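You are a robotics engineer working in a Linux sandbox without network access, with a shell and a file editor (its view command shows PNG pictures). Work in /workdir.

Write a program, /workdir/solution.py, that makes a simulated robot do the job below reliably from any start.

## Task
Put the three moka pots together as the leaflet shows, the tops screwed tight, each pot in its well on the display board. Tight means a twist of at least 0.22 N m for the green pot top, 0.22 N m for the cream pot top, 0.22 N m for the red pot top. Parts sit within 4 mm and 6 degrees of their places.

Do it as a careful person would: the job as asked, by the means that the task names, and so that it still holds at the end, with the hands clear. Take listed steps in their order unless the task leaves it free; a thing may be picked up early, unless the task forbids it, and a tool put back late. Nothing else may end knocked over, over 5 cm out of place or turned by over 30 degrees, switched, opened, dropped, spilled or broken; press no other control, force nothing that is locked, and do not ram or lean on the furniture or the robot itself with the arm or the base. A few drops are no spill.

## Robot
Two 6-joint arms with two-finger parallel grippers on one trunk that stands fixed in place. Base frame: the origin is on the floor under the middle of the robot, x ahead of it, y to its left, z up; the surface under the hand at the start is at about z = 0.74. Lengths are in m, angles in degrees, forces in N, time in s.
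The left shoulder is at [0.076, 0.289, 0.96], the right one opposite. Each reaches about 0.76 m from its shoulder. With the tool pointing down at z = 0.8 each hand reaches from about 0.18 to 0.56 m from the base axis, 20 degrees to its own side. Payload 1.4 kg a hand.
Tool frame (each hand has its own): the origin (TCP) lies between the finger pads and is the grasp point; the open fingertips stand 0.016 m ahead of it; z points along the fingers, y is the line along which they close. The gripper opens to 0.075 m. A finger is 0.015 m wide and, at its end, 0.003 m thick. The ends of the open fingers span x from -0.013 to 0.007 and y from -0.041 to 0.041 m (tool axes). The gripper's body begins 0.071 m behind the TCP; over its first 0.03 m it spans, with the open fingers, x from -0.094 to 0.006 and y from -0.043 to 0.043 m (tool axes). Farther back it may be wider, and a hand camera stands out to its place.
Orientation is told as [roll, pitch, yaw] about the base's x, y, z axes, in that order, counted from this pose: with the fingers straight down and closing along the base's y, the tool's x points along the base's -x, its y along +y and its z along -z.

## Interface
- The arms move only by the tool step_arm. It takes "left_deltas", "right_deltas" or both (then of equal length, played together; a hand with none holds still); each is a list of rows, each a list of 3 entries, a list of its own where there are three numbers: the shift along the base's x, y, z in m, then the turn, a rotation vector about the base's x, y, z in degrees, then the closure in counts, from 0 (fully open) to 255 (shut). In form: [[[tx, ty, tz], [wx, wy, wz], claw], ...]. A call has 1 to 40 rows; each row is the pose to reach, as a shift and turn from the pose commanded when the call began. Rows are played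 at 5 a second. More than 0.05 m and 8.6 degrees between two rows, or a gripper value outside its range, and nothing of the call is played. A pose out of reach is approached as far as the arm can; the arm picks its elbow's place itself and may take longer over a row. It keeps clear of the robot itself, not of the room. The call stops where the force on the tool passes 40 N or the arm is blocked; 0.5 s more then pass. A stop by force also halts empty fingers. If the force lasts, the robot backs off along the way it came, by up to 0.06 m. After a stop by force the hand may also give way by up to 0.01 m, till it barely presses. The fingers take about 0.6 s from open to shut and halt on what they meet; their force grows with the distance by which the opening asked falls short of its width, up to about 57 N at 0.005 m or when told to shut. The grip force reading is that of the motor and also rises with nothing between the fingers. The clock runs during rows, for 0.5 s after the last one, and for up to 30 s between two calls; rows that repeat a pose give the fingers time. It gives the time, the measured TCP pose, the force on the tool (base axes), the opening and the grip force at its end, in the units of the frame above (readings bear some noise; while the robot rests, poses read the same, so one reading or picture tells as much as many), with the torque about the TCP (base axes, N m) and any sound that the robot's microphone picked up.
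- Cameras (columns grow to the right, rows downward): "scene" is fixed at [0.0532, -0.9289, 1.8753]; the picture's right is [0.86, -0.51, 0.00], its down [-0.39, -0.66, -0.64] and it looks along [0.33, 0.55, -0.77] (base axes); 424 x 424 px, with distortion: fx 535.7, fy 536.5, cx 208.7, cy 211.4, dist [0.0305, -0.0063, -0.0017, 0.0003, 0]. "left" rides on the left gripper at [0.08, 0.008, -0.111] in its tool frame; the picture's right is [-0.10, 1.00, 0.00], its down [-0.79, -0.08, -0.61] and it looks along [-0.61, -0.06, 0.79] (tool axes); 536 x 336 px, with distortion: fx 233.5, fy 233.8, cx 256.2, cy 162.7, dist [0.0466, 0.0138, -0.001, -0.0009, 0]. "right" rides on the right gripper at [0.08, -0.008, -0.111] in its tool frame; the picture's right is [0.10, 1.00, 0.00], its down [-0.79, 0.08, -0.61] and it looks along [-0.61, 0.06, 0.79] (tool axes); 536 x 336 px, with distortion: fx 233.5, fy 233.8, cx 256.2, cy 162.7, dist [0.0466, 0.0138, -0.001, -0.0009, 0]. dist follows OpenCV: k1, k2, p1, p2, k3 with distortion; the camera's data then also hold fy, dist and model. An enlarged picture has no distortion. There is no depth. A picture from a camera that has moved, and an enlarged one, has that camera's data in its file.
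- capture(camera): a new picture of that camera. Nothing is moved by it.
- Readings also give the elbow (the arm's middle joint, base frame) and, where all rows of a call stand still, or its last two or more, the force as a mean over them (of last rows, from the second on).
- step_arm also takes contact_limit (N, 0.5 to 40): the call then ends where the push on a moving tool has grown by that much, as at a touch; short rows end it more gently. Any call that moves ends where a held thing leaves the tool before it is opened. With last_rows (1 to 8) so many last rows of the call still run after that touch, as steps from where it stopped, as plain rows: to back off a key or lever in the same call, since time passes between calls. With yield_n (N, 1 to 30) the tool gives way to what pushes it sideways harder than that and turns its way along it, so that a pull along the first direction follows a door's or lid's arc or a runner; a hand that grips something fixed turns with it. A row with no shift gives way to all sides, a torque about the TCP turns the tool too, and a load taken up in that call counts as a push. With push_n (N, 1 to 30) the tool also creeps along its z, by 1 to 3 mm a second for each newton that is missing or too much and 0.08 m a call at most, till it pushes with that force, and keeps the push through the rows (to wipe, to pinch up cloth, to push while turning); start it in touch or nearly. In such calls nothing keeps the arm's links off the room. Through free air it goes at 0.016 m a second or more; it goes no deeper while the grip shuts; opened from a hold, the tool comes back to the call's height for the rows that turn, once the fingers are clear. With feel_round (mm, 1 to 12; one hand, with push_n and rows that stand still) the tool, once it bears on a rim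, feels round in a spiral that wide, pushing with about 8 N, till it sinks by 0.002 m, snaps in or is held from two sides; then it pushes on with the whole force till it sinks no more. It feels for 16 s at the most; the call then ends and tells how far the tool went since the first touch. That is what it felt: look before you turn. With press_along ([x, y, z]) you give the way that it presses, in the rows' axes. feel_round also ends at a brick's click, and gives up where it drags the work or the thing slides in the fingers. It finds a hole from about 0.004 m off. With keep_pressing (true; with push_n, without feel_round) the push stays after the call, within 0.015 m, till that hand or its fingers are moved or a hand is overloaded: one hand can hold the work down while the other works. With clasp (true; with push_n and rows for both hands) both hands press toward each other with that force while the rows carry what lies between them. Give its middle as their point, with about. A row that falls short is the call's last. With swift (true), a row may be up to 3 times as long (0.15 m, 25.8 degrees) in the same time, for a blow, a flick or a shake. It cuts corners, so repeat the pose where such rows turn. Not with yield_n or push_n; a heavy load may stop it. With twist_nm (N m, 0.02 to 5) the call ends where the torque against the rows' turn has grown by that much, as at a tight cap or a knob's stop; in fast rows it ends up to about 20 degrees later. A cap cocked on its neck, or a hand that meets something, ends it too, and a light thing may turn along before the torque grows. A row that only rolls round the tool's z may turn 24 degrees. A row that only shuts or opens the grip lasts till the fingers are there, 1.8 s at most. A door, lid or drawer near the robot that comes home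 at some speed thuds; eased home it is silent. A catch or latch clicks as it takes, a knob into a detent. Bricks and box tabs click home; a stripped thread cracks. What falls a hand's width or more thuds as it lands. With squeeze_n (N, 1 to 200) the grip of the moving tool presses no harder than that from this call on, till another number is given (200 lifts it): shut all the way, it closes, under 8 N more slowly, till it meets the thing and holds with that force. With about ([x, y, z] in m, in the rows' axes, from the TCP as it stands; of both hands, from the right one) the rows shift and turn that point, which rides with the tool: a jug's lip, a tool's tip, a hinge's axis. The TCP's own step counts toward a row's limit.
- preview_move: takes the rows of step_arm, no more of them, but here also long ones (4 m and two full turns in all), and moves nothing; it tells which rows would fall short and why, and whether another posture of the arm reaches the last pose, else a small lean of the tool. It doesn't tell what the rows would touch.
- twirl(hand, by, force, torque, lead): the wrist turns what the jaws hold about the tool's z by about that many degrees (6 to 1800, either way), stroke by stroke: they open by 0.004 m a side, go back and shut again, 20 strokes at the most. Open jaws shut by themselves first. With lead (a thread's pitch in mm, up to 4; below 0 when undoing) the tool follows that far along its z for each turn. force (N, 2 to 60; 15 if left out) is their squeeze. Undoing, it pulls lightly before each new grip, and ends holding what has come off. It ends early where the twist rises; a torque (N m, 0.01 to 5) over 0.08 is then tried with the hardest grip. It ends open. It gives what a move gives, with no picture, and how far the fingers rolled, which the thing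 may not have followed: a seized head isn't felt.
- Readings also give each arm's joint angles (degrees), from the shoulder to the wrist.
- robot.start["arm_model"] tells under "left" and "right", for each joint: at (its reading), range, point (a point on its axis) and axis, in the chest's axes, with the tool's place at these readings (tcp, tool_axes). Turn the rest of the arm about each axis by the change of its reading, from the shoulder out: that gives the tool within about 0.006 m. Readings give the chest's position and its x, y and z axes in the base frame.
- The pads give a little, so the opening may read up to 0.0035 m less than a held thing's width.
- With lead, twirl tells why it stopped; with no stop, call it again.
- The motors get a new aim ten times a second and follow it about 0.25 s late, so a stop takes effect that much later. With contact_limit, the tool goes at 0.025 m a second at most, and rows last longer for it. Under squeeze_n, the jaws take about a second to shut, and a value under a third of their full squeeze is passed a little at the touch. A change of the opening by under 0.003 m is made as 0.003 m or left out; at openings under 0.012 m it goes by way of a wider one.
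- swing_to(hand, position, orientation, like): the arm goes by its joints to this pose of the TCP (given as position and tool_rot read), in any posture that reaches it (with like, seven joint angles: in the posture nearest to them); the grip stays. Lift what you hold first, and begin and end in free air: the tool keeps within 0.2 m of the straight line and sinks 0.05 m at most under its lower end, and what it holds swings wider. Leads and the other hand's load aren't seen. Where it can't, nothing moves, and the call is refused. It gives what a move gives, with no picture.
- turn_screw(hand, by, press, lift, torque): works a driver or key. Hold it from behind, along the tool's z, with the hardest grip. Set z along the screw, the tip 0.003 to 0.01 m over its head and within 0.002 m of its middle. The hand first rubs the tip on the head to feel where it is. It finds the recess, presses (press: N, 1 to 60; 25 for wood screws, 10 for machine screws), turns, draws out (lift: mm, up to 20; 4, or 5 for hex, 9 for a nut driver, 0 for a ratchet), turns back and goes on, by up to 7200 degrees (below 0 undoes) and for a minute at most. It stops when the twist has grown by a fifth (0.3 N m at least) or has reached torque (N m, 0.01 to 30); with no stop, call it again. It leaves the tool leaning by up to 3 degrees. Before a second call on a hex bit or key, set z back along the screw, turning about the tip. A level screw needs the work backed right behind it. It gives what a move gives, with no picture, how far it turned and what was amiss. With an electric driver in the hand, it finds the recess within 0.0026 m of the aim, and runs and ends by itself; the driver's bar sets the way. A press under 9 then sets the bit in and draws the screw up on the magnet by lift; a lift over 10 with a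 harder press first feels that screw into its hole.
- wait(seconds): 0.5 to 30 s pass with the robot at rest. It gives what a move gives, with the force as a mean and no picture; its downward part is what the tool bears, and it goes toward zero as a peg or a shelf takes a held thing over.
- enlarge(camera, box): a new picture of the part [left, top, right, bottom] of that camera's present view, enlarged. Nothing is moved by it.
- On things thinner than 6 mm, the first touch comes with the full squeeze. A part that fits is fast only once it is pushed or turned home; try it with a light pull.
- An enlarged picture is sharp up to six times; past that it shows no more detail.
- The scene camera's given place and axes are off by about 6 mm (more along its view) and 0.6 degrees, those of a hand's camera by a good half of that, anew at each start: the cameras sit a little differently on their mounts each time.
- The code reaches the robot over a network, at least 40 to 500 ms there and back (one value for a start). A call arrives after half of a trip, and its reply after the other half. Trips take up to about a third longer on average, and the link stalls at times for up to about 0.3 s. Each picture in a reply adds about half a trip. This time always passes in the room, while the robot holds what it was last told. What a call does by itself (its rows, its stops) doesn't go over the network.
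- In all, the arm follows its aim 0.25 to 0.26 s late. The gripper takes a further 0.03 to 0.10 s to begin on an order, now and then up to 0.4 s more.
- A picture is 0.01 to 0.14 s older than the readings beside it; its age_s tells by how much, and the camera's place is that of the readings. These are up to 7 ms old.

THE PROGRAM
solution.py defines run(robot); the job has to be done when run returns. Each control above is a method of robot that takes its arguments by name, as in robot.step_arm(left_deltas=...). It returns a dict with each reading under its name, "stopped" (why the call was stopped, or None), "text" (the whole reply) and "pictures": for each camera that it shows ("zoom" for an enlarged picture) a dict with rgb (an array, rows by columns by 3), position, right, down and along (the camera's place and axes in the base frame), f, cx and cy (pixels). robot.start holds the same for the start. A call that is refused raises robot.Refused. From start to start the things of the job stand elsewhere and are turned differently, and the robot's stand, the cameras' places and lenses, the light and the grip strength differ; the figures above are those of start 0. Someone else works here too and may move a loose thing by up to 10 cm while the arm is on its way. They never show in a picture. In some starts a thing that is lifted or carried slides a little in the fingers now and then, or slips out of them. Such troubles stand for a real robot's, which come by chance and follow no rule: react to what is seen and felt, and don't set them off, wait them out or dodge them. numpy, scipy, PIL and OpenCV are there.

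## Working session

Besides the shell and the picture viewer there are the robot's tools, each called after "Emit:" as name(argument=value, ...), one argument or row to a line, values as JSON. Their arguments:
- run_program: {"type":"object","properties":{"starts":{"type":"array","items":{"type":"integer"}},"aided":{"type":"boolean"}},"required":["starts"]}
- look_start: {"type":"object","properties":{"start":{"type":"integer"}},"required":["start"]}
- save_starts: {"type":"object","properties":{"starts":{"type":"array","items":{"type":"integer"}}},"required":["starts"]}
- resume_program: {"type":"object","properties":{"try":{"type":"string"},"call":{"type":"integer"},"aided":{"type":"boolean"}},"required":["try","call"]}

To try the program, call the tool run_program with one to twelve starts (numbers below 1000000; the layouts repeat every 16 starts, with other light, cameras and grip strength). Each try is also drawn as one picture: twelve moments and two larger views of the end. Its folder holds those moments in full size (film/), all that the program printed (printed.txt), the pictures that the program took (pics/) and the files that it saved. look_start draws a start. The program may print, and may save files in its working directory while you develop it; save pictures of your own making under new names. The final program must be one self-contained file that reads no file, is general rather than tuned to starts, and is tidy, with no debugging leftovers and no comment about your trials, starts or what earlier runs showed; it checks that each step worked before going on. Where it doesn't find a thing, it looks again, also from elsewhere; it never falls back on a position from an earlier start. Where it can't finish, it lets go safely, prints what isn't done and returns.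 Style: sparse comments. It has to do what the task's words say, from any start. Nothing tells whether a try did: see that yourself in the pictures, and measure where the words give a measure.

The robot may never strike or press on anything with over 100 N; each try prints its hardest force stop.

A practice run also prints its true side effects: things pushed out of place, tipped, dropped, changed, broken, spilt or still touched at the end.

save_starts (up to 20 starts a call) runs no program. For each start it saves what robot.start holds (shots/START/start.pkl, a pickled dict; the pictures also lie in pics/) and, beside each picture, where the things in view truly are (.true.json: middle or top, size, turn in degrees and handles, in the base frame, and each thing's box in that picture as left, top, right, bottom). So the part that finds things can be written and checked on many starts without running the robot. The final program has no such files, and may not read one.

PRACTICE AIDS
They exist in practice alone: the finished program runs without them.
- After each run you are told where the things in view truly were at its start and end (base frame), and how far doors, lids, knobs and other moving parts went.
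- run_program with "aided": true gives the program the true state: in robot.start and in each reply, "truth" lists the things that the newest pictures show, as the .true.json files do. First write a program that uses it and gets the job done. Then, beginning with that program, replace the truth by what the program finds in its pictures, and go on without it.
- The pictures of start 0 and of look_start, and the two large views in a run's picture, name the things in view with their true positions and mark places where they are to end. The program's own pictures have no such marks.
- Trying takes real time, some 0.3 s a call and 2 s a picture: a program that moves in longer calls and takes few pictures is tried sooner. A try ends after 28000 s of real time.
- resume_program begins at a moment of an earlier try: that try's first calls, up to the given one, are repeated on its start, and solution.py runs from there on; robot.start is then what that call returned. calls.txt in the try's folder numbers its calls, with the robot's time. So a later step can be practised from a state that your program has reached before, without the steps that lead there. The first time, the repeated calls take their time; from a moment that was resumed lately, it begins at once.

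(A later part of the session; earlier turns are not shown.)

```bash
cd /workdir && cat src/j_job.py
```

```text
# ---------------------------------------------------------------- the job

TIGHT = 0.22
TRIES = 2
IN_HAND = spread(1.5, 1.5, 1, 2, 3, 2)
LOOKOUTS = ((20, 0.22), (10, 0.5), (-25, 0.5), (-55, 0.3), (-25, 0.22))


def folded(arm, swing=50):
    return DEG * np.array([swing * arm.side, -15, 25, -10, 0, 0])


def held_out(arm):
    return DEG * np.array([-20 * arm.side, 10, 42, -142, -80 * arm.side, 90 * arm.side])


class Job:
    def __init__(self, robot):
        self.room = Room(robot)
        self.planner = Planner(self.room)
        self.steps = [Handling(self.room, pot[kind]) for kind in KINDS for pot in self.room.pots[::-1]]
        self.worker, self.other = self.room.arms
        self.parked = set()

    def bend(self, arm, angles):
        self.parked.discard(arm)
        for stop in self.planner.route(arm, angles):
            arm.bend(stop)

    def park(self, arm):
        if arm not in self.parked:
            self.bend(arm, folded(arm))
            self.parked.add(arm)

    def travel(self, arm, T):
        self.park(self.worker if arm is self.other else self.other)
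        if arm is self.other:
            self.worker, self.other = arm, self.worker
        arm.chain.drift(0.03)
        self.bend(arm, arm.chain.solve(arm.aim(T)))

    def approach(self, arm, T, entry):
        """Travels to the upper station over T, or as near to it as the arm reaches."""
        far, near = stations(T, entry)
        poses = (blend(far, near, s) for s in (0, 0.3, 0.6))
        self.travel(arm, next((P for P in poses if arm.chain.angles_for(P, MARGIN / 4) is not None), near))

    def rise(self, arm, height):
        q = self.planner.raised(arm.chain, arm.chain.solve(arm.command), arm.pose[2, 3] + height)
        arm.line(arm.chain.frames(q)[6], 0.008)

    def look_out(self, arm, heading, reach, box=None):
        """Looks from high up at the table, this far from the arm's base."""
        radius = float(np.clip(reach - 0.04, 0.18, 0.38))
        tilt = max(5 * DEG, math.atan2(reach - radius + 0.08, 0.33) - 20 * DEG)
        self.travel(arm, pose(arm.chain.base, rot_z(heading)) @ pose((radius, 0, 0), rot_y(-tilt)))
        return Shot(arm.picture(box), arm.camera)

    def look_round(self, point):
        shots, nearest = [], self.room.nearest_arm(point)
        for arm in (self.worker, self.other):
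            heading, reach = arm.chain.heading(point), norm((point - arm.chain.base)[:2])
            if arm is nearest or reach < 0.65:
                arm.open_to(Gripper.opening)
                shots += [self.look_out(arm, heading + side / reach, reach + farther, CLOSE)
                          for side, farther in ((0, 0.03), (0.09, -0.05), (0, -0.13), (-0.09, -0.05))]
        return shots

    def survey(self):
        """Finds all that stands loose, with the scene camera and both hands' cameras."""
        room = self.room
        loose = [thing for thing in room.things if thing.parent is None]
        for arm in (self.worker, self.other):
            swing = min((50, 80, 110, 135), key=lambda s: room.hidden_by(arm, folded(arm, s)) + 4e-5 * s)
            self.bend(arm, folded(arm, swing))
            self.parked.add(arm)
        shots = [room.overview()]
        room.identify(shots, [thing for thing in loose if thing not in room.known])
        for arm in room.arms:
            some = [self.look_out(arm, swing * arm.side * DEG, reach) for swing, reach in LOOKOUTS]
            room.calibrate(arm, some)
            shots += some
        room.identify(shots, loose)
        room.identify(shots, [thing for thing in loose if thing not in room.known])

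    def find(self, how):
        """Looks for a missing part round its last place, then everywhere."""
        room, part = self.room, how.part
        if room.board in room.known and part not in room.known and part.local is not None:
            room.retrieve(self.look_round(part.at), part, how.seat(), how.stack()[-1])
        for thing in (room.board, part):
            if thing not in room.known:
                self.survey()
            if thing not in room.known:
                raise Trouble(f"the {thing.shape.name} was not found")

    def reach(self, arm, how, yaw, tilt):
        """Brings the fingers down at a part, looking twice on the way."""
        arm.open_to(how.free)
        self.approach(arm, how.grasp(yaw, tilt), how.rise())
        self.room.look(arm, [how.part])
        arm.ease(stations(how.grasp(yaw, tilt), how.rise())[1])
        self.room.look(arm, [how.part], CLOSE)
        grasp = how.grasp(yaw, tilt)
        if self.room.clearance([grasp], arm.gap, None, [how.part, *how.beneath()])[0] < 0.0005:
            raise Trouble(f"something is in the way at the {how.part.shape.name}")
        arm.creep(above(grasp, 0.006), contact_limit=18)
        arm.creep(grasp, contact_limit=18)
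        if distance(arm.pose, grasp, 0.007, 6) > 1:
            raise Trouble(f"the hand did not get to the {how.part.shape.name}")

    def hold(self, arm, how):
        arm.grip(Gripper.opening if how.inside else 0, how.squeeze)
        if not how.holds(arm.gap):
            self.room.lose(how.part)
            raise Trouble(f"the fingers missed the {how.part.shape.name}")

    def pick(self, how):
        _, arm, yaw, tilt = self.planner.taking(how)
        self.reach(arm, how, yaw, tilt)
        self.hold(arm, how)
        how.part.put(inv(arm.pose) @ how.part.pose, IN_HAND, arm.chain)
        heights = np.arange(0.02, 0.09, 0.01)
        clear = self.room.clearance([above(arm.pose, h) for h in heights], arm.gap, self.room.load(arm))
        self.rise(arm, heights[np.argmax(clear > 0.004)])

    def turn_over(self, how):
        """Holds a plate out to the other hand, which takes it from the other side."""
        part, giver, taker = how.part, self.worker, self.other

        def grasp(back):
            across = rot_z(yaw_of(inv(part.local)) + taker.side * math.pi / 2)
            return part.pose @ pose((part.shape.height - how.depth + Gripper.tip + back) * UP, across)

        self.bend(giver, held_out(giver))
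        self.check(giver, how, CLOSE)
        in_hand, part.local = part.local, part.local @ pose(0.009 * UP, rot_y(math.pi))
        try:
            taker.open_to(how.free)
            taker.chain.drift(0.1)
            self.bend(taker, taker.chain.solve(taker.aim(grasp(0.06))))
            for back in (0.025, 0):
                self.room.look(taker, [part], CLOSE)
                taker.creep(grasp(back + 0.006))
                taker.creep(grasp(back))
            self.hold(taker, how)
            self.worker, self.other, in_hand = taker, giver, inv(taker.pose) @ part.pose
        finally:
            part.put(in_hand, IN_HAND, self.worker.chain)
            self.other.grip(how.free)
            taker.move(taker.pose @ pose(0.06 * UP), 0.008)

    def check(self, arm, how, box, *others):
        """Makes sure of the part in the hand, which may have slid."""
        if not how.holds(arm.gap):
            raise Trouble(f"the {how.part.shape.name} slipped")
        self.room.estimate.loosen(how.part, spread(1.5, 0.3, 1.5, 1, 3, 0))
        self.room.look(arm, [how.part, *others], box)

    def place(self, arm, how):
        """Puts the held part into its seat or, if that is out of reach, on a free spot."""
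        part = how.part
        spot, yaw = self.planner.putting(arm, how, [None, *self.planner.spots(how, arm)])
        entry, short = (0, -0.0005) if spot else (how.entry, how.short)

        def hand():
            return how.hand(part.local, spot, yaw)

        def stuck():
            return (arm.pose - hand())[2, 3] > how.stuck

        if not spot:
            self.travel(arm, self.planner.beside(arm, stations(hand(), entry)[0]))
            self.check(arm, how, None, how.board, how.stack()[-1])
        self.approach(arm, hand(), entry)
        self.check(arm, how, None)
        for _ in range(3):
            arm.ease(stations(hand(), entry)[1])
            self.check(arm, how, CLOSE)
            arm.creep(above(hand(), entry + 0.003))
            arm.creep(above(hand(), short))
            if stuck():
                arm.stir(0.004)
            if not stuck():
                break
        arm.grip(how.free)
        self.leave(arm, how, hand() @ part.local)

    def leave(self, arm, how, place):
        """Draws back from a part and looks at it, in doubt from another side too."""
        room, part = self.room, how.part
        part.put(place, spread(2, 2, 2.5, 3, 3, 3))
        room.estimate.loosen(how.pot["boiler"], spread(1, 1, 0, 0, 0, 0))
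        self.rise(arm, how.depth + 0.012)
        if abs(arm.gap - how.free) > 0.01:
            arm.grip(how.free)
        if room.look(arm, [part], CLOSE) < SURE or not how.sits():
            self.rise(arm, 0.04)
            self.travel(arm, self.planner.beside(arm, arm.pose))
            room.estimate.loosen(part, spread(2, 2, 2, 1, 1, 0))
            room.look(arm, [part])

    def press_home(self, how):
        """Pushes down the high side of a part that is cocked in its seat."""
        part, arm = how.part, self.room.nearest_arm(how.part.at)

        def fingers(T):
            high = part.mark + (part.shape.radius - 0.003) * unit(part.pose[2, :3] * (1, 1, 0))
            return pose(apply(T, high) + Gripper.tip * UP, rot_z(arm.chain.heading(part.at)))

        arm.open_to(how.free)
        self.approach(arm, fingers(part.pose), 0)
        self.room.look(arm, [part])
        arm.open_to(0.004)
        arm.ease(stations(fingers(part.pose), 0)[1])
        home = pose(how.seat(), righting(part.pose) @ part.pose[:3, :3])
        with contextlib.suppress(Stopped):
            for T in (part.pose, home):
                arm.creep(fingers(T), contact_limit=18)
        self.rise(arm, 0.02)
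        self.leave(arm, how, home)

    def stroke(self, arm, how, yaw, angle):
        """Turns a top clockwise, pressing it down so that its well brakes the boiler; gives the last twist."""
        push, twists = 24 - 2 * how.part.shape.size, []
        self.hold(arm, how)
        turns = np.linspace(0, angle, math.ceil(angle / DEG / 8) + 1)
        for chunk in np.array_split(turns, math.ceil(len(turns) / 5)):
            arm.play([arm.aim(above(how.grasp(yaw - turn, 0), -how.press)) for turn in chunk])
            how.press = float(np.clip(how.press + (push - arm.force[2]) / 4000, 0.002, 0.025))
            twists.append(arm.torque[2])
        arm.move(how.grasp(yaw - angle, 0))
        arm.grip(how.free)
        how.part.local = how.part.local @ pose(R=rot_z(-angle))
        for thing, cov in ((how.board, spread(1, 1, 0, 0, 0, 0.5)), (how.base, spread(1, 1, 0, 0, 0, 0)),
                           (how.part, spread(0.5, 0.5, 1.5, 0.5, 0.5, 0))):
            self.room.estimate.loosen(thing, cov)
        return np.mean(twists[-3:]) - max(arm.torque[2], 0)

    def turn(self, how, tight):
        """Screws a top tight, then turns the whole pot on in its well till the handle points as in the leaflet."""
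        arm, yaw, span = self.planner.turning(how)
        self.reach(arm, how, yaw, 0)
        how.press, play = 0.004, 2 * DEG
        for _ in range(math.ceil(10 * math.pi / span)):
            angle = min(span, (how.askew() + play) % (2 * math.pi)) if tight else span
            tight |= self.stroke(arm, how, yaw, angle) > 1.25 * TIGHT
            if tight and abs(how.askew() + play) < 1.5 * DEG:
                break
            back = np.linspace(yaw - angle, yaw, math.ceil(angle / DEG / 8) + 1)
            arm.play([arm.aim(how.grasp(y, 0)) for y in back])
            self.room.look(arm, [how.part], CLOSE)
            arm.move(how.grasp(yaw, 0))
        self.rise(arm, how.depth + 0.012)
        yaw = max((yaw, yaw - span), key=lambda y: abs(wrap(yaw_of(how.part.pose) - y)))
        self.approach(arm, how.grasp(yaw, 0), how.depth)
        self.room.look(arm, [how.part])
        if not (tight and how.sits(screwed=True)):
            raise Trouble(f"the {how.part.shape.name} did not screw down")
        how.settle(screwed=True)

    def screw(self, how):
        self.turn(how, tight=False)
        for _ in range(2):
            if not -4 * DEG < how.askew() < 2.5 * DEG:
                self.turn(how, tight=True)

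    def mount(self, how):
        for count in range(6):
            self.find(how)
            if how.sits():
                how.settle()
                if how.inside:
                    self.screw(how)
                return
            if how.cocked() and count < 2:
                self.press_home(how)
                continue
            if not how.part.held:
                self.pick(how)
            if how.part.shape.kind == "plate" and not self.room.shows_holes(self.worker, how.part):
                self.turn_over(how)
            else:
                self.place(self.worker, how)
        raise Trouble(f"the {how.part.shape.name} did not go into its place")

    def set_down(self, arm, how):
        """Lowers what the hand holds by touch, on to a free spot if there is a way to one."""
        part = how.part
        with contextlib.suppress(Trouble):
            spot, yaw = self.planner.putting(arm, how, self.planner.spots(how, arm))
            self.travel(arm, above(how.hand(part.local, spot, yaw), 0.04))
        with contextlib.suppress(Trouble):
            lowest = apply(part.pose, part.shape.skin)[:, 2].min()
            arm.move(above(arm.pose, TABLE - 0.002 - lowest), 0.004, contact_limit=14)
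        arm.grip(how.free)
        part.put(part.pose, spread(3, 3, 3, 3, 3, 3))
        self.rise(arm, how.depth + 0.02)

    def recover(self, arm, how):
        part = how.part
        with contextlib.suppress(Trouble):
            if not part.held:
                arm.grip(how.free)
            self.rise(arm, 0.02 + (0 if part.held else how.depth))
        if part.held and not how.holds(arm.gap):
            self.room.lose(part.put(pose((*part.at[:2], TABLE)), np.zeros((6, 6))))
            arm.open_to(how.free)
            with contextlib.suppress(Trouble):
                self.rise(arm, 0.02)

    def next_step(self):
        """The steps come in the leaflet's order; one that keeps failing waits for the other pots."""
        firsts = [next((how for how in self.steps if how.pot is pot and not how.done()), None)
                  for pot in self.room.pots[::-1]]
        return min((how for how in firsts if how and how.failures < 3 * TRIES), default=None,
                   key=lambda how: (how.failures >= 2 * TRIES, KINDS.index(how.part.shape.kind), how.failures >= TRIES))

    def work(self):
        self.survey()
        self.planner.note_table()
        while how := self.next_step():
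            try:
                how.mounted = False
                self.unload(how if {how.part, how.board} <= set(self.room.known) else None)
                self.mount(how)
                how.mounted = True
            except Trouble as trouble:
                print(f"{how.part.shape.name}: {trouble}")
                how.failures += 1
                if self.worker not in self.parked:
                    self.recover(self.worker, how)

    def unload(self, but=None):
        for how in self.steps:
            if how.part.held and how is not but:
                self.set_down(self.worker, how)

    def withdraw(self):
        self.unload()
        self.park(self.worker)
        self.park(self.other)


def run(robot):
    job = Job(robot)
    for stage in (job.work, job.withdraw):
        try:
            stage()
        except (Trouble, robot.Refused) as trouble:
            print(f"stopped: {trouble}")
    missing = [how.part.shape.name for how in job.steps if not how.done()]
    print("not done: " + ", ".join(missing) if missing else "all three pots are put together")
```

```bash
cd /workdir && cat src/h_room.py src/i_plan.py
```

```text
AREA = np.array([(*xy, TABLE + z) for xy in GRID[25:-30:16, 30:-30:16].reshape(-1, 2) for z in (0, 0.07)])
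RACK_FEET = {"funnel": (0, 0.006), "plate": (0.018,)}
ANY_FOOT = (0, 0.006, 0.012, 0.019)
CLOSE = (135, 15, 403, 183)
CLOSER = (201, 108, 335, 192)


class Room:
    """What is known of the robot's errors and of the things."""

    def __init__(self, robot):
        self.robot, self.estimate = robot, Filter()
        self.arms = [Arm(robot, self.estimate, name) for name in ("left", "right")]
        self.scene = Camera(self.estimate, robot, "scene")
        self.scene.put(View(robot.start["pictures"]["scene"]).given, spread(6, 6, 6, 0.5, 0.5, 0.5))
        self.board, self.leaflet = Frame(self.estimate, Board()), Frame(self.estimate, Leaflet())
        self.pots = [{kind: Frame(self.estimate, Round(kind, size)) for kind in KINDS} for size in range(3)]
        self.parts = [part for pot in self.pots for part in pot.values()]
        self.things, self.known = [self.leaflet, self.board, *self.parts], []
        self.feet = {part: RACK_FEET.get(part.shape.kind, (0,)) for part in self.parts}

    def nearest_arm(self, point):
        return min(self.arms, key=lambda arm: norm(point - arm.chain.base))

    def hidden_by(self, arm, q):
        """The share of the table that the scene camera misses with the arm at these angles."""
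        view = View(self.robot.start["pictures"]["scene"])
        view.cover([apply(inv(view.given), corners) for corners in arm.solids(q)])
        return 1 - sample(view.clear, view.project(apply(inv(view.given), AREA))).mean()

    def overview(self):
        view = self.scene.mosaic(AREA)
        view.cover([apply(inv(view.given), corners) for arm in self.arms for corners in arm.solids()])
        return Shot(view, self.scene)

    def placed(self):
        """All things that stand somewhere, the lost ones where they were seen last."""
        return [thing for thing in self.things if thing.local is not None and not thing.held]

    def lose(self, *things):
        self.known = [thing for thing in self.known if thing not in things]
        for thing in things:
            if isinstance(thing.parent, Frame):
                thing.put(thing.pose, np.zeros((6, 6)))

    def known_parts(self):
        return [part for part in self.parts if part in self.known]

    def masked(self, shots):
        return [shot.without(self.known_parts()) for shot in shots]

    def adopt(self, shots, guesses, least):
        """Gives each thing the guessed place that the pictures bear out best, unless another has it."""
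        scores = [judge(shots, thing.shape, T, self.known, 4 if thing is self.board else 2) for thing, T, _ in guesses]
        adopted = []
        for score, (thing, T, cov) in sorted(zip(scores, guesses), key=lambda s: -s[0]):
            if score > least and thing not in adopted and vacant(T[:2, 3], thing.shape, adopted):
                adopted.append(thing.put(T, cov))
        self.known += adopted

    def standing(self, shots, part):
        feet, others = self.feet[part], self.known_parts()
        cov = spread(10, 10, 3, 1, 1, 0) if len(feet) > 1 else spread(10, 10, 0.3, 0.05, 0.05, 0)
        return [(part, T, cov) for foot in feet for T in round_guesses(shots, part.shape, TABLE + foot, others)]

    def identify(self, shots, wanted):
        self.lose(*wanted)
        cov, rest = spread(10, 10, 0.3, 0.05, 0.05, 1.5), self.masked(shots)
        if self.leaflet in wanted:
            guesses = [leaflet_guess(some, self.leaflet.shape) for some in (shots[:1], shots)]
            self.adopt(shots, [(self.leaflet, T, cov) for T in guesses], -1)
        if self.board in wanted:
            self.adopt(shots, [(self.board, T, cov) for T in board_guesses(shots, self.board.shape)], 0.25)
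        self.adopt(rest, [guess for part in self.parts if part in wanted for guess in self.standing(rest, part)], 0.33)
        self.learn(shots)

    def calibrate(self, arm, shots):
        """Learns an arm's errors anew, beginning with the picture that lets all of them fit best."""
        arm.chain.forget()
        start, outcomes = self.estimate.state(), []
        for k in range(len(shots)):
            self.estimate.restore(*start)
            sights = [sight for shot in shots[k:] + shots[:k] for sight in self.learn([shot], handles=False).values()]
            outcomes.append((sum(s.quality * s.share for s in sights if s.credible), self.estimate.state()))
        self.estimate.restore(*max(outcomes, key=lambda outcome: outcome[0])[1])

    def retrieve(self, shots, part, seat, under):
        """Finds a lost part near its last place: in its seat, where it hides what is under it, standing or lying."""
        sight = self.learn(shots).get(self.board)
        if sight and sight.share > 0.5 and not sight.credible:
            self.lose(self.board)
        if norm((part.at - seat)[:2]) < 0.05:
            bare = 0.4 if under is self.board else judge(shots, under.shape, under.pose, set(self.known) - {under}, 2)
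            self.adopt(shots, [(part, above(T, part.shape.neck * norm(T[:2, 2])), spread(2, 2, 2.5, 4, 4, 0))
                               for T in tilted(pose(seat), part.mark)], max(bare, 0.3) + 0.07)
        rest, self.feet[part] = self.masked(shots), ANY_FOOT
        guesses = [guess for guess in self.standing(rest, part) if norm(guess[1][:2, 3] - part.at[:2]) < 0.2]
        if part not in self.known:
            self.adopt(rest, guesses, 0.5)
        if part not in self.known:
            guesses += [(part, T, spread(4, 4, 3, 6, 6, 6)) for T in lying_guesses(rest, part.shape, part.at)]
            self.adopt(rest, guesses, 0.35)
        self.learn(shots)

    def learn(self, shots, doubted=(), handles=True):
        sights, things = {}, [thing for thing in self.known if thing is not self.leaflet]
        for shot in shots:
            for thing, sight in shot.observe(things, doubted).items():
                if sight.credible or thing not in sights:
                    sights[thing] = sight
        for thing, sight in sights.items():
            if handles and sight.credible and thing.shape.kind == "top":
                turn, contrast = handle_turn(shots, thing)
                if contrast > 0.25:
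                    thing.local = thing.local @ pose(R=rot_z(turn))
        return sights

    def look(self, arm, at, box=None):
        """Learns from a new picture, which has to show these things; gives the poorest quality of their fits."""
        shot = Shot(arm.picture(box), arm.camera)
        sights = self.learn([shot], [thing for thing in at if not thing.held], box is None)

        def amiss(thing):
            return thing in sights and sights[thing].share > 0.25 and not sights[thing].credible

        for thing in filter(amiss, at):
            self.estimate.loosen(thing, spread(5, 5, 0, 0, 0, 1) if thing is self.board else spread(5, 5, 4, 6, 6, 6))
            arm.chain.drift(0.1)
            sights = self.learn([shot], [thing], box is None)
            if amiss(thing):
                self.lose(thing)
                raise Trouble(f"the {thing.shape.name} is not where it was")
        return min(sights[thing].quality * sights[thing].credible if thing in sights else 0.0 for thing in at)

    @staticmethod
    def shows_holes(arm, plate):
        return holes(Shot(arm.camera.picture(CLOSER), arm.camera), plate) > 0.25

    def load(self, arm):
        return next((apply(part.local, part.shape.hull) for part in self.parts if part.parent is arm.chain), None)

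    def clearance(self, poses, gap, load=None, ignore=()):
        """For each pose of a hand, the least distance from it and its load to anything else."""
        centres, radii = Gripper(gap).balls()
        if load is not None:
            centres, radii = np.vstack([centres, load]), np.vstack([radii, np.zeros((len(load), 1))])
        pts = np.array([apply(T, centres) for T in poses])
        x, y, z = np.moveaxis(pts - self.robot.start["chest position"], 2, 0)
        shelf = np.max([x - 0.15, np.abs(y) - 0.4, z + 0.07], 0)
        shoulders = np.maximum(np.hypot(x - Chain.foot[0], np.abs(y) - Chain.foot[1]) - 0.05, z - 0.07)
        distances = [shelf, shoulders, pts[..., 2] - TABLE + 0.1 * (radii[:, 0] == 0)]
        distances += [thing.shape.distance(apply(inv(thing.pose), pts))
                      for thing in self.placed() if thing not in ignore]
        return (np.min(distances, 0) - radii[:, 0]).min(1)


# ---------------------------------------------------------------- planning

class Handling:
    """How a part is held, and how it sits on the thing under it; the table is in mm."""

    def __init__(self, room, part):
        shape, pot = part.shape, room.pots[part.shape.size]
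        n, h = 1000 * shape.neck, 1000 * shape.height
        under = {"funnel": "boiler", "plate": "funnel", "top": "boiler", "lid": "top"}.get(shape.kind)
        # fingertips' depth, gap on the part and off it, how deep it sits, and how far above that it enters,
        # is let go, counts as stuck
        *lengths, self.squeeze, self.max_tilt = {
            "boiler": (9, 2 * n, 2 * n + 20, 6, 6, -1, 2.2, 25, 70),
            "funnel": (5, 2 * n - 2, 2 * n + 18, h - 1.2, h, 6.5, 13, 22, 60),
            "plate": (5.5, 2 * n - 1.8, 2 * n + 18, 2.8, 3, 1, 5, 7, 40),
            "top": (18, 2.3 * n - 18, 2.3 * n - 33, 4, 10, -1, 2.2, 200, 40),
            "lid": (13, 16, 40, 5, 5, -0.5, 2.4, 20, 50),
        }[shape.kind]
        self.depth, self.width, self.free, sunk, self.entry, self.short, self.stuck = np.array(lengths) / 1000
        self.part, self.pot, self.board, self.inside = part, pot, room.board, shape.kind == "top"
        self.free = min(self.free, Gripper.opening)
        self.base = pot[under] if under else room.board
        self.offset = (self.base.shape.height - sunk) * UP + (0 if under else Board.wells[shape.size])
        self.thread = 0.006 * self.inside
        self.press, self.mounted, self.failures = 0.0, False, 0

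    def done(self):
        return self.mounted and self.part.parent is self.base

    def stack(self):
        """The board and the parts of this pot that are in their seats."""
        return [self.board] + [part for part in self.pot.values() if isinstance(part.parent, Frame)]

    def seat(self):
        return apply(self.base.pose, self.offset)

    def beneath(self):
        """What the part stands on or in, if it is at its seat."""
        return self.stack() if norm((self.part.at - self.seat())[:2]) < self.part.shape.radius else []

    def grasp(self, yaw, tilt):
        """The hand's pose on the part; a top is held from inside, by its rim."""
        height = self.part.shape.height - (0 if self.inside else self.depth)
        if self.beneath():
            height = max(height, self.base.at[2] + self.base.shape.height + 0.001 - self.part.at[2])
        anchor = np.array([0.007, 0, self.depth - Gripper.tip] if self.inside else [0, 0, -Gripper.tip])
        anchor += (-0.0085 * math.sin(tilt), 0, 0.01 * max(0.0, 0.7 - math.cos(tilt)))
        R = righting(self.part.pose).T @ rot_z(yaw) @ rot_y(-tilt)
        return pose(apply(self.part.pose, height * UP), R) @ pose(-anchor)

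    def rise(self):
        """How far the part stands above the fingertips that hold it."""
        return self.depth + self.part.shape.radius * norm(self.part.pose[:2, 2])

    def misfit(self, screwed=False):
        """How far the part's rim is from its place, and the height along the thread that this is counted from."""
        off = apply(inv(self.base.pose) @ self.part.pose, self.part.mark) - self.part.mark - self.offset
        height = -self.thread if screwed else float(np.clip(off[2], -self.thread, 0))
        return off - height * UP, height

    def sits(self, screwed=False):
        off, level = self.misfit(screwed)[0], self.part.pose[:3, 2] @ self.base.pose[:3, 2]
        return not self.part.held and norm(off[:2]) < 0.0032 and abs(off[2]) < 0.0025 and level > math.cos(4.5 * DEG)

    def settle(self, screwed=False):
        """From now on the part rides on its base."""
        off, height = self.misfit(screwed)
        turn = rot_z(yaw_of(inv(self.base.pose) @ self.part.pose))
        self.part.put(pose(self.offset + (*off[:2], height), turn), spread(0.6, 0.6, 0.3, 0.5, 0.5, 0), self.base)

    def cocked(self):
        return self.part.shape.kind == "funnel" and not self.part.held and norm(self.misfit()[0][:2]) < 0.008

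    def askew(self):
        return wrap(yaw_of(self.part.pose) - yaw_of(self.board.pose))

    def holds(self, gap):
        return -0.004 < gap - self.width < (0.006 if self.inside else 0.002)

    def hand(self, in_hand, spot, yaw):
        """The hand's pose that brings the part it holds to a spot, or to its seat if that is None."""
        point, lean = spot or (self.seat(), 0)
        R = rot_z(-yaw_of(righting(in_hand))) @ righting(in_hand)
        return pose(point, rot_z(yaw)) @ self.part.shape.rest(lean) @ pose(-R @ in_hand[:3, 3], R)


def stations(T, entry):
    """The two poses on the way down to T from which the hand looks."""
    near = above(T, entry + 0.012)
    return near @ pose(0.05 * UP), near


Plan = namedtuple("Plan", "cost arm yaw tilt")
MARGIN = DEG * np.array([5, 5, 9, 3, 20, 6])
ROLLS = DEG * np.arange(-110, 111, 10)


class Planner:
    def __init__(self, room):
        self.room = room
        self.rack, self.table = [], None

    def note_table(self):
        """The table is known to reach as far as things stand on it; the rack is where the plates begin."""
        room = self.room
        self.rack = [pot["plate"].at[:2] + (0.03, 0) for pot in room.pots if pot["plate"] in room.known]
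        feet = [apply(thing.pose, thing.shape.foot)[:, :2] for thing in room.known]
        self.table = cv2.convexHull(np.vstack(feet).astype(np.float32))

    def stance(self, arm, point, hand_at, entry, gap, load, ignore, reserve=1.0, rolls=ROLLS):
        """The cost and the yaw of the best way to come down on a point."""
        options = [(math.inf, 0.0)]
        for yaw in arm.chain.heading(point) + rolls:
            poses = [hand_at(yaw), *stations(hand_at(yaw), entry)]
            angles = (arm.chain.angles_for(T, reserve * MARGIN) for T in poses if abs(T[2, 1]) < 0.1 / reserve)
            angles = list(itertools.takewhile(lambda q: q is not None, angles))
            clear = self.room.clearance(poses, gap, load, ignore).min() if len(angles) == len(poses) else 0
            if clear > 0.004 * reserve:
                elbow, lean, roll = np.min(angles, 0)[2] / DEG, *np.abs(angles[0][4:]) / DEG
                cost = 0.1 * roll + 0.3 * lean + 0.5 * max(0, -30 - elbow) + 3000 * max(0, 0.015 - clear)
                options.append((cost, yaw))
        return min(options)

    def put_stance(self, arm, how, in_hand, spot, reserve=1.0):
        """A part that is laid on its side is turned across the arm, whose wrist can then lean either way."""
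        point, lean = spot or (how.seat(), 0)
        entry, ignore = (0, []) if spot else (how.entry, how.stack())
        return self.stance(arm, point, functools.partial(how.hand, in_hand, spot), entry, max(how.width, how.free),
                           apply(in_hand, how.part.shape.hull), [how.part, *ignore], reserve,
                           ROLLS[np.abs(np.sign(lean) * np.cos(ROLLS) + 0.3) < 0.35])

    def spots(self, how, arm):
        """Free places on the table, each with a lean for the part; first those that suit the seat's arm too."""
        shape = how.part.shape
        pts = np.array([(x, y, TABLE) for x in np.arange(0.23, 0.6, 0.015) for y in np.arange(-0.55, 0.55, 0.015)])
        inside = np.array([cv2.pointPolygonTest(self.table, p[:2], True) for p in pts])
        free = [thing.shape.distance(apply(inv(thing.pose), pts))
                for thing in self.room.placed() if thing is not how.part]
        free += [np.linalg.norm(pts[:, :2] - xy, axis=1) - 0.09 for xy in self.rack]
        free = np.min(free, 0) - shape.radius
        elsewhere = np.linalg.norm((pts - how.part.at)[:, :2], axis=1) > 0.08
        usable = np.flatnonzero((free > 0.015) & (inside > shape.radius - 0.01) & elsewhere)
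        awkward = [np.abs(np.linalg.norm((pts - a.chain.base)[:, :2], axis=1) - 0.3) + 2 * np.maximum(0.07 - free, 0)
                   for a in (arm, self.room.nearest_arm(how.seat()))]
        points = [pts[i] for cost in (np.max(awkward, 0), awkward[0]) for i in usable[cost[usable].argsort()][:42:7]]
        leans = [0, shape.leans[0], -shape.leans[0]] if shape.leans and leaning(how.part.pose, 45) else [0]
        return [(point, lean) for lean in leans for point in points]

    def grasps(self, how, reserve):
        part, gap = how.part, max(how.width, how.free)
        tilts = range(-30 * leaning(part.pose, 12), how.max_tilt + 1, 5)
        if leaning(part.pose, 30) and not how.inside:
            tilts = range(-120, 141, 5)
        for tilt, arm in itertools.product(sorted(tilts, key=abs), self.room.arms):
            grasp = functools.partial(how.grasp, tilt=tilt * DEG)
            cost, yaw = self.stance(arm, part.at, grasp, how.rise(), gap, None, [part, *how.beneath()], reserve)
            if cost < math.inf:
                yield Plan(abs(tilt) + cost, arm, yaw, tilt * DEG)

    def taking(self, how):
        """The best grasp that brings a part to its seat or, failing that, to a place for a second grasp."""
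        best = Plan(math.inf, None, None, None)
        straight, spots = inv(how.grasp(0, 0)) @ how.part.pose, []
        if any(self.put_stance(arm, how, straight, None)[0] < math.inf for arm in self.room.arms):
            spots = self.spots(how, self.room.nearest_arm(how.part.at))
        for reserve in (1, 0.3):
            grasps = list(self.grasps(how, reserve))
            for spot in [None, *spots]:
                for plan in grasps:
                    if plan.cost < best.cost:
                        in_hand = inv(how.grasp(plan.yaw, plan.tilt)) @ how.part.pose
                        cost = plan.cost + self.put_stance(plan.arm, how, in_hand, spot)[0]
                        best = plan._replace(cost=cost) if cost < best.cost else best
                if best.arm:
                    return best
        self.room.lose(how.part)
        raise Trouble(f"no way was found to take the {how.part.shape.name}")

    def putting(self, arm, how, spots):
        """The first of the spots (None is the seat) where the held part can be put, with the yaw for it."""
        for spot in spots:
            cost, yaw = self.put_stance(arm, how, how.part.local, spot, 0.6)
            if cost < math.inf:
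                return spot, yaw
        raise Trouble(f"no way was found to put the {how.part.shape.name} down")

    def beside(self, arm, T):
        """A pose near T from which what lies under T is seen from the side, past any held part."""
        load = self.room.load(arm)
        for side, back in ((0.1, 0.03), (0.12, 0.08), (0.07, 0)):
            poses = [T @ pose((0, y, back)) for y in (-side, side)]
            for aside in sorted(poses, key=lambda P: norm(P[:3, 3] - arm.pose[:3, 3])):
                clear = self.room.clearance([aside], arm.gap, load)[0]
                if clear > 0.025 and arm.chain.angles_for(aside, MARGIN) is not None:
                    return aside
        return T

    def turning(self, how):
        """The arm for turning a top on its boiler, with the yaw that a stroke begins at and its length."""
        options = []
        for arm in self.room.arms:
            yaws = arm.chain.heading(how.part.at) + DEG * np.arange(100, -101, -10)
            poses = [[T, stations(T, how.depth)[1]] for T in (how.grasp(yaw, 0) for yaw in yaws)]
            fine = [all(arm.chain.angles_for(T, MARGIN) is not None for T in pair)
                    and self.room.clearance(pair, how.width, None, [how.part]).min() > 0.008 for pair in poses]
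            for (run,) in ndimage.find_objects(ndimage.label(fine)[0]):
                span = yaws[run][0] - yaws[run][-1]
                options.append((span / norm(how.part.at - arm.chain.base), arm, yaws[run][0], span))
        if not options or max(option[3] for option in options) < 60 * DEG:
            raise Trouble(f"no way was found to turn the {how.part.shape.name}")
        return max(options, key=lambda option: option[0])[1:]

    @staticmethod
    def raised(chain, q, z):
        """The angles with the hand lifted to z, and drawn in as far as that needs."""
        T = chain.truly(q)
        if z < T[2, 3] + 0.003:
            return q
        inward = unit((chain.base - T[:3, 3]) * (1, 1, 0))
        tries = (chain.angles_for(pose(d * inward) @ above(T, z - T[2, 3]), MARGIN / 2)
                 for d in np.arange(0, 0.2, 0.01))
        return next((angles for angles in tries if angles is not None), q)

    def route(self, arm, end):
        """The lowest way to these angles that keeps the hand and its load clear of everything."""
        chain, start = arm.chain, arm.chain.solve(arm.command)
        load = self.room.load(arm)
        ends = np.array([chain.truly(q)[:3, 3] for q in (start, end)])
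        best = (-math.inf, None)
        for z in np.arange(ends[:, 2].min(), 1.06, 0.02):
            stops = [start, self.raised(chain, start, z), self.raised(chain, end, z), end]
            poses = np.array([chain.truly(q) for a, b in zip(stops, stops[1:])
                              for q in np.linspace(a, b, 2 + int(np.abs(b - a).max() / DEG / 2))])
            allowance = np.maximum(0.03 - np.linalg.norm(poses[:, None, :3, 3] - ends, axis=2).min(1), 0)
            clear = (self.room.clearance(poses, arm.gap, load) + allowance).min()
            best = max(best, (clear - 0.02 * (z - 0.9), stops[1:]), key=lambda option: option[0])
            if clear > 0.022:
                break
        if best[0] < 0.006:
            raise Trouble(f"no free way was found for the {arm.name} arm")
        return best[1]
```

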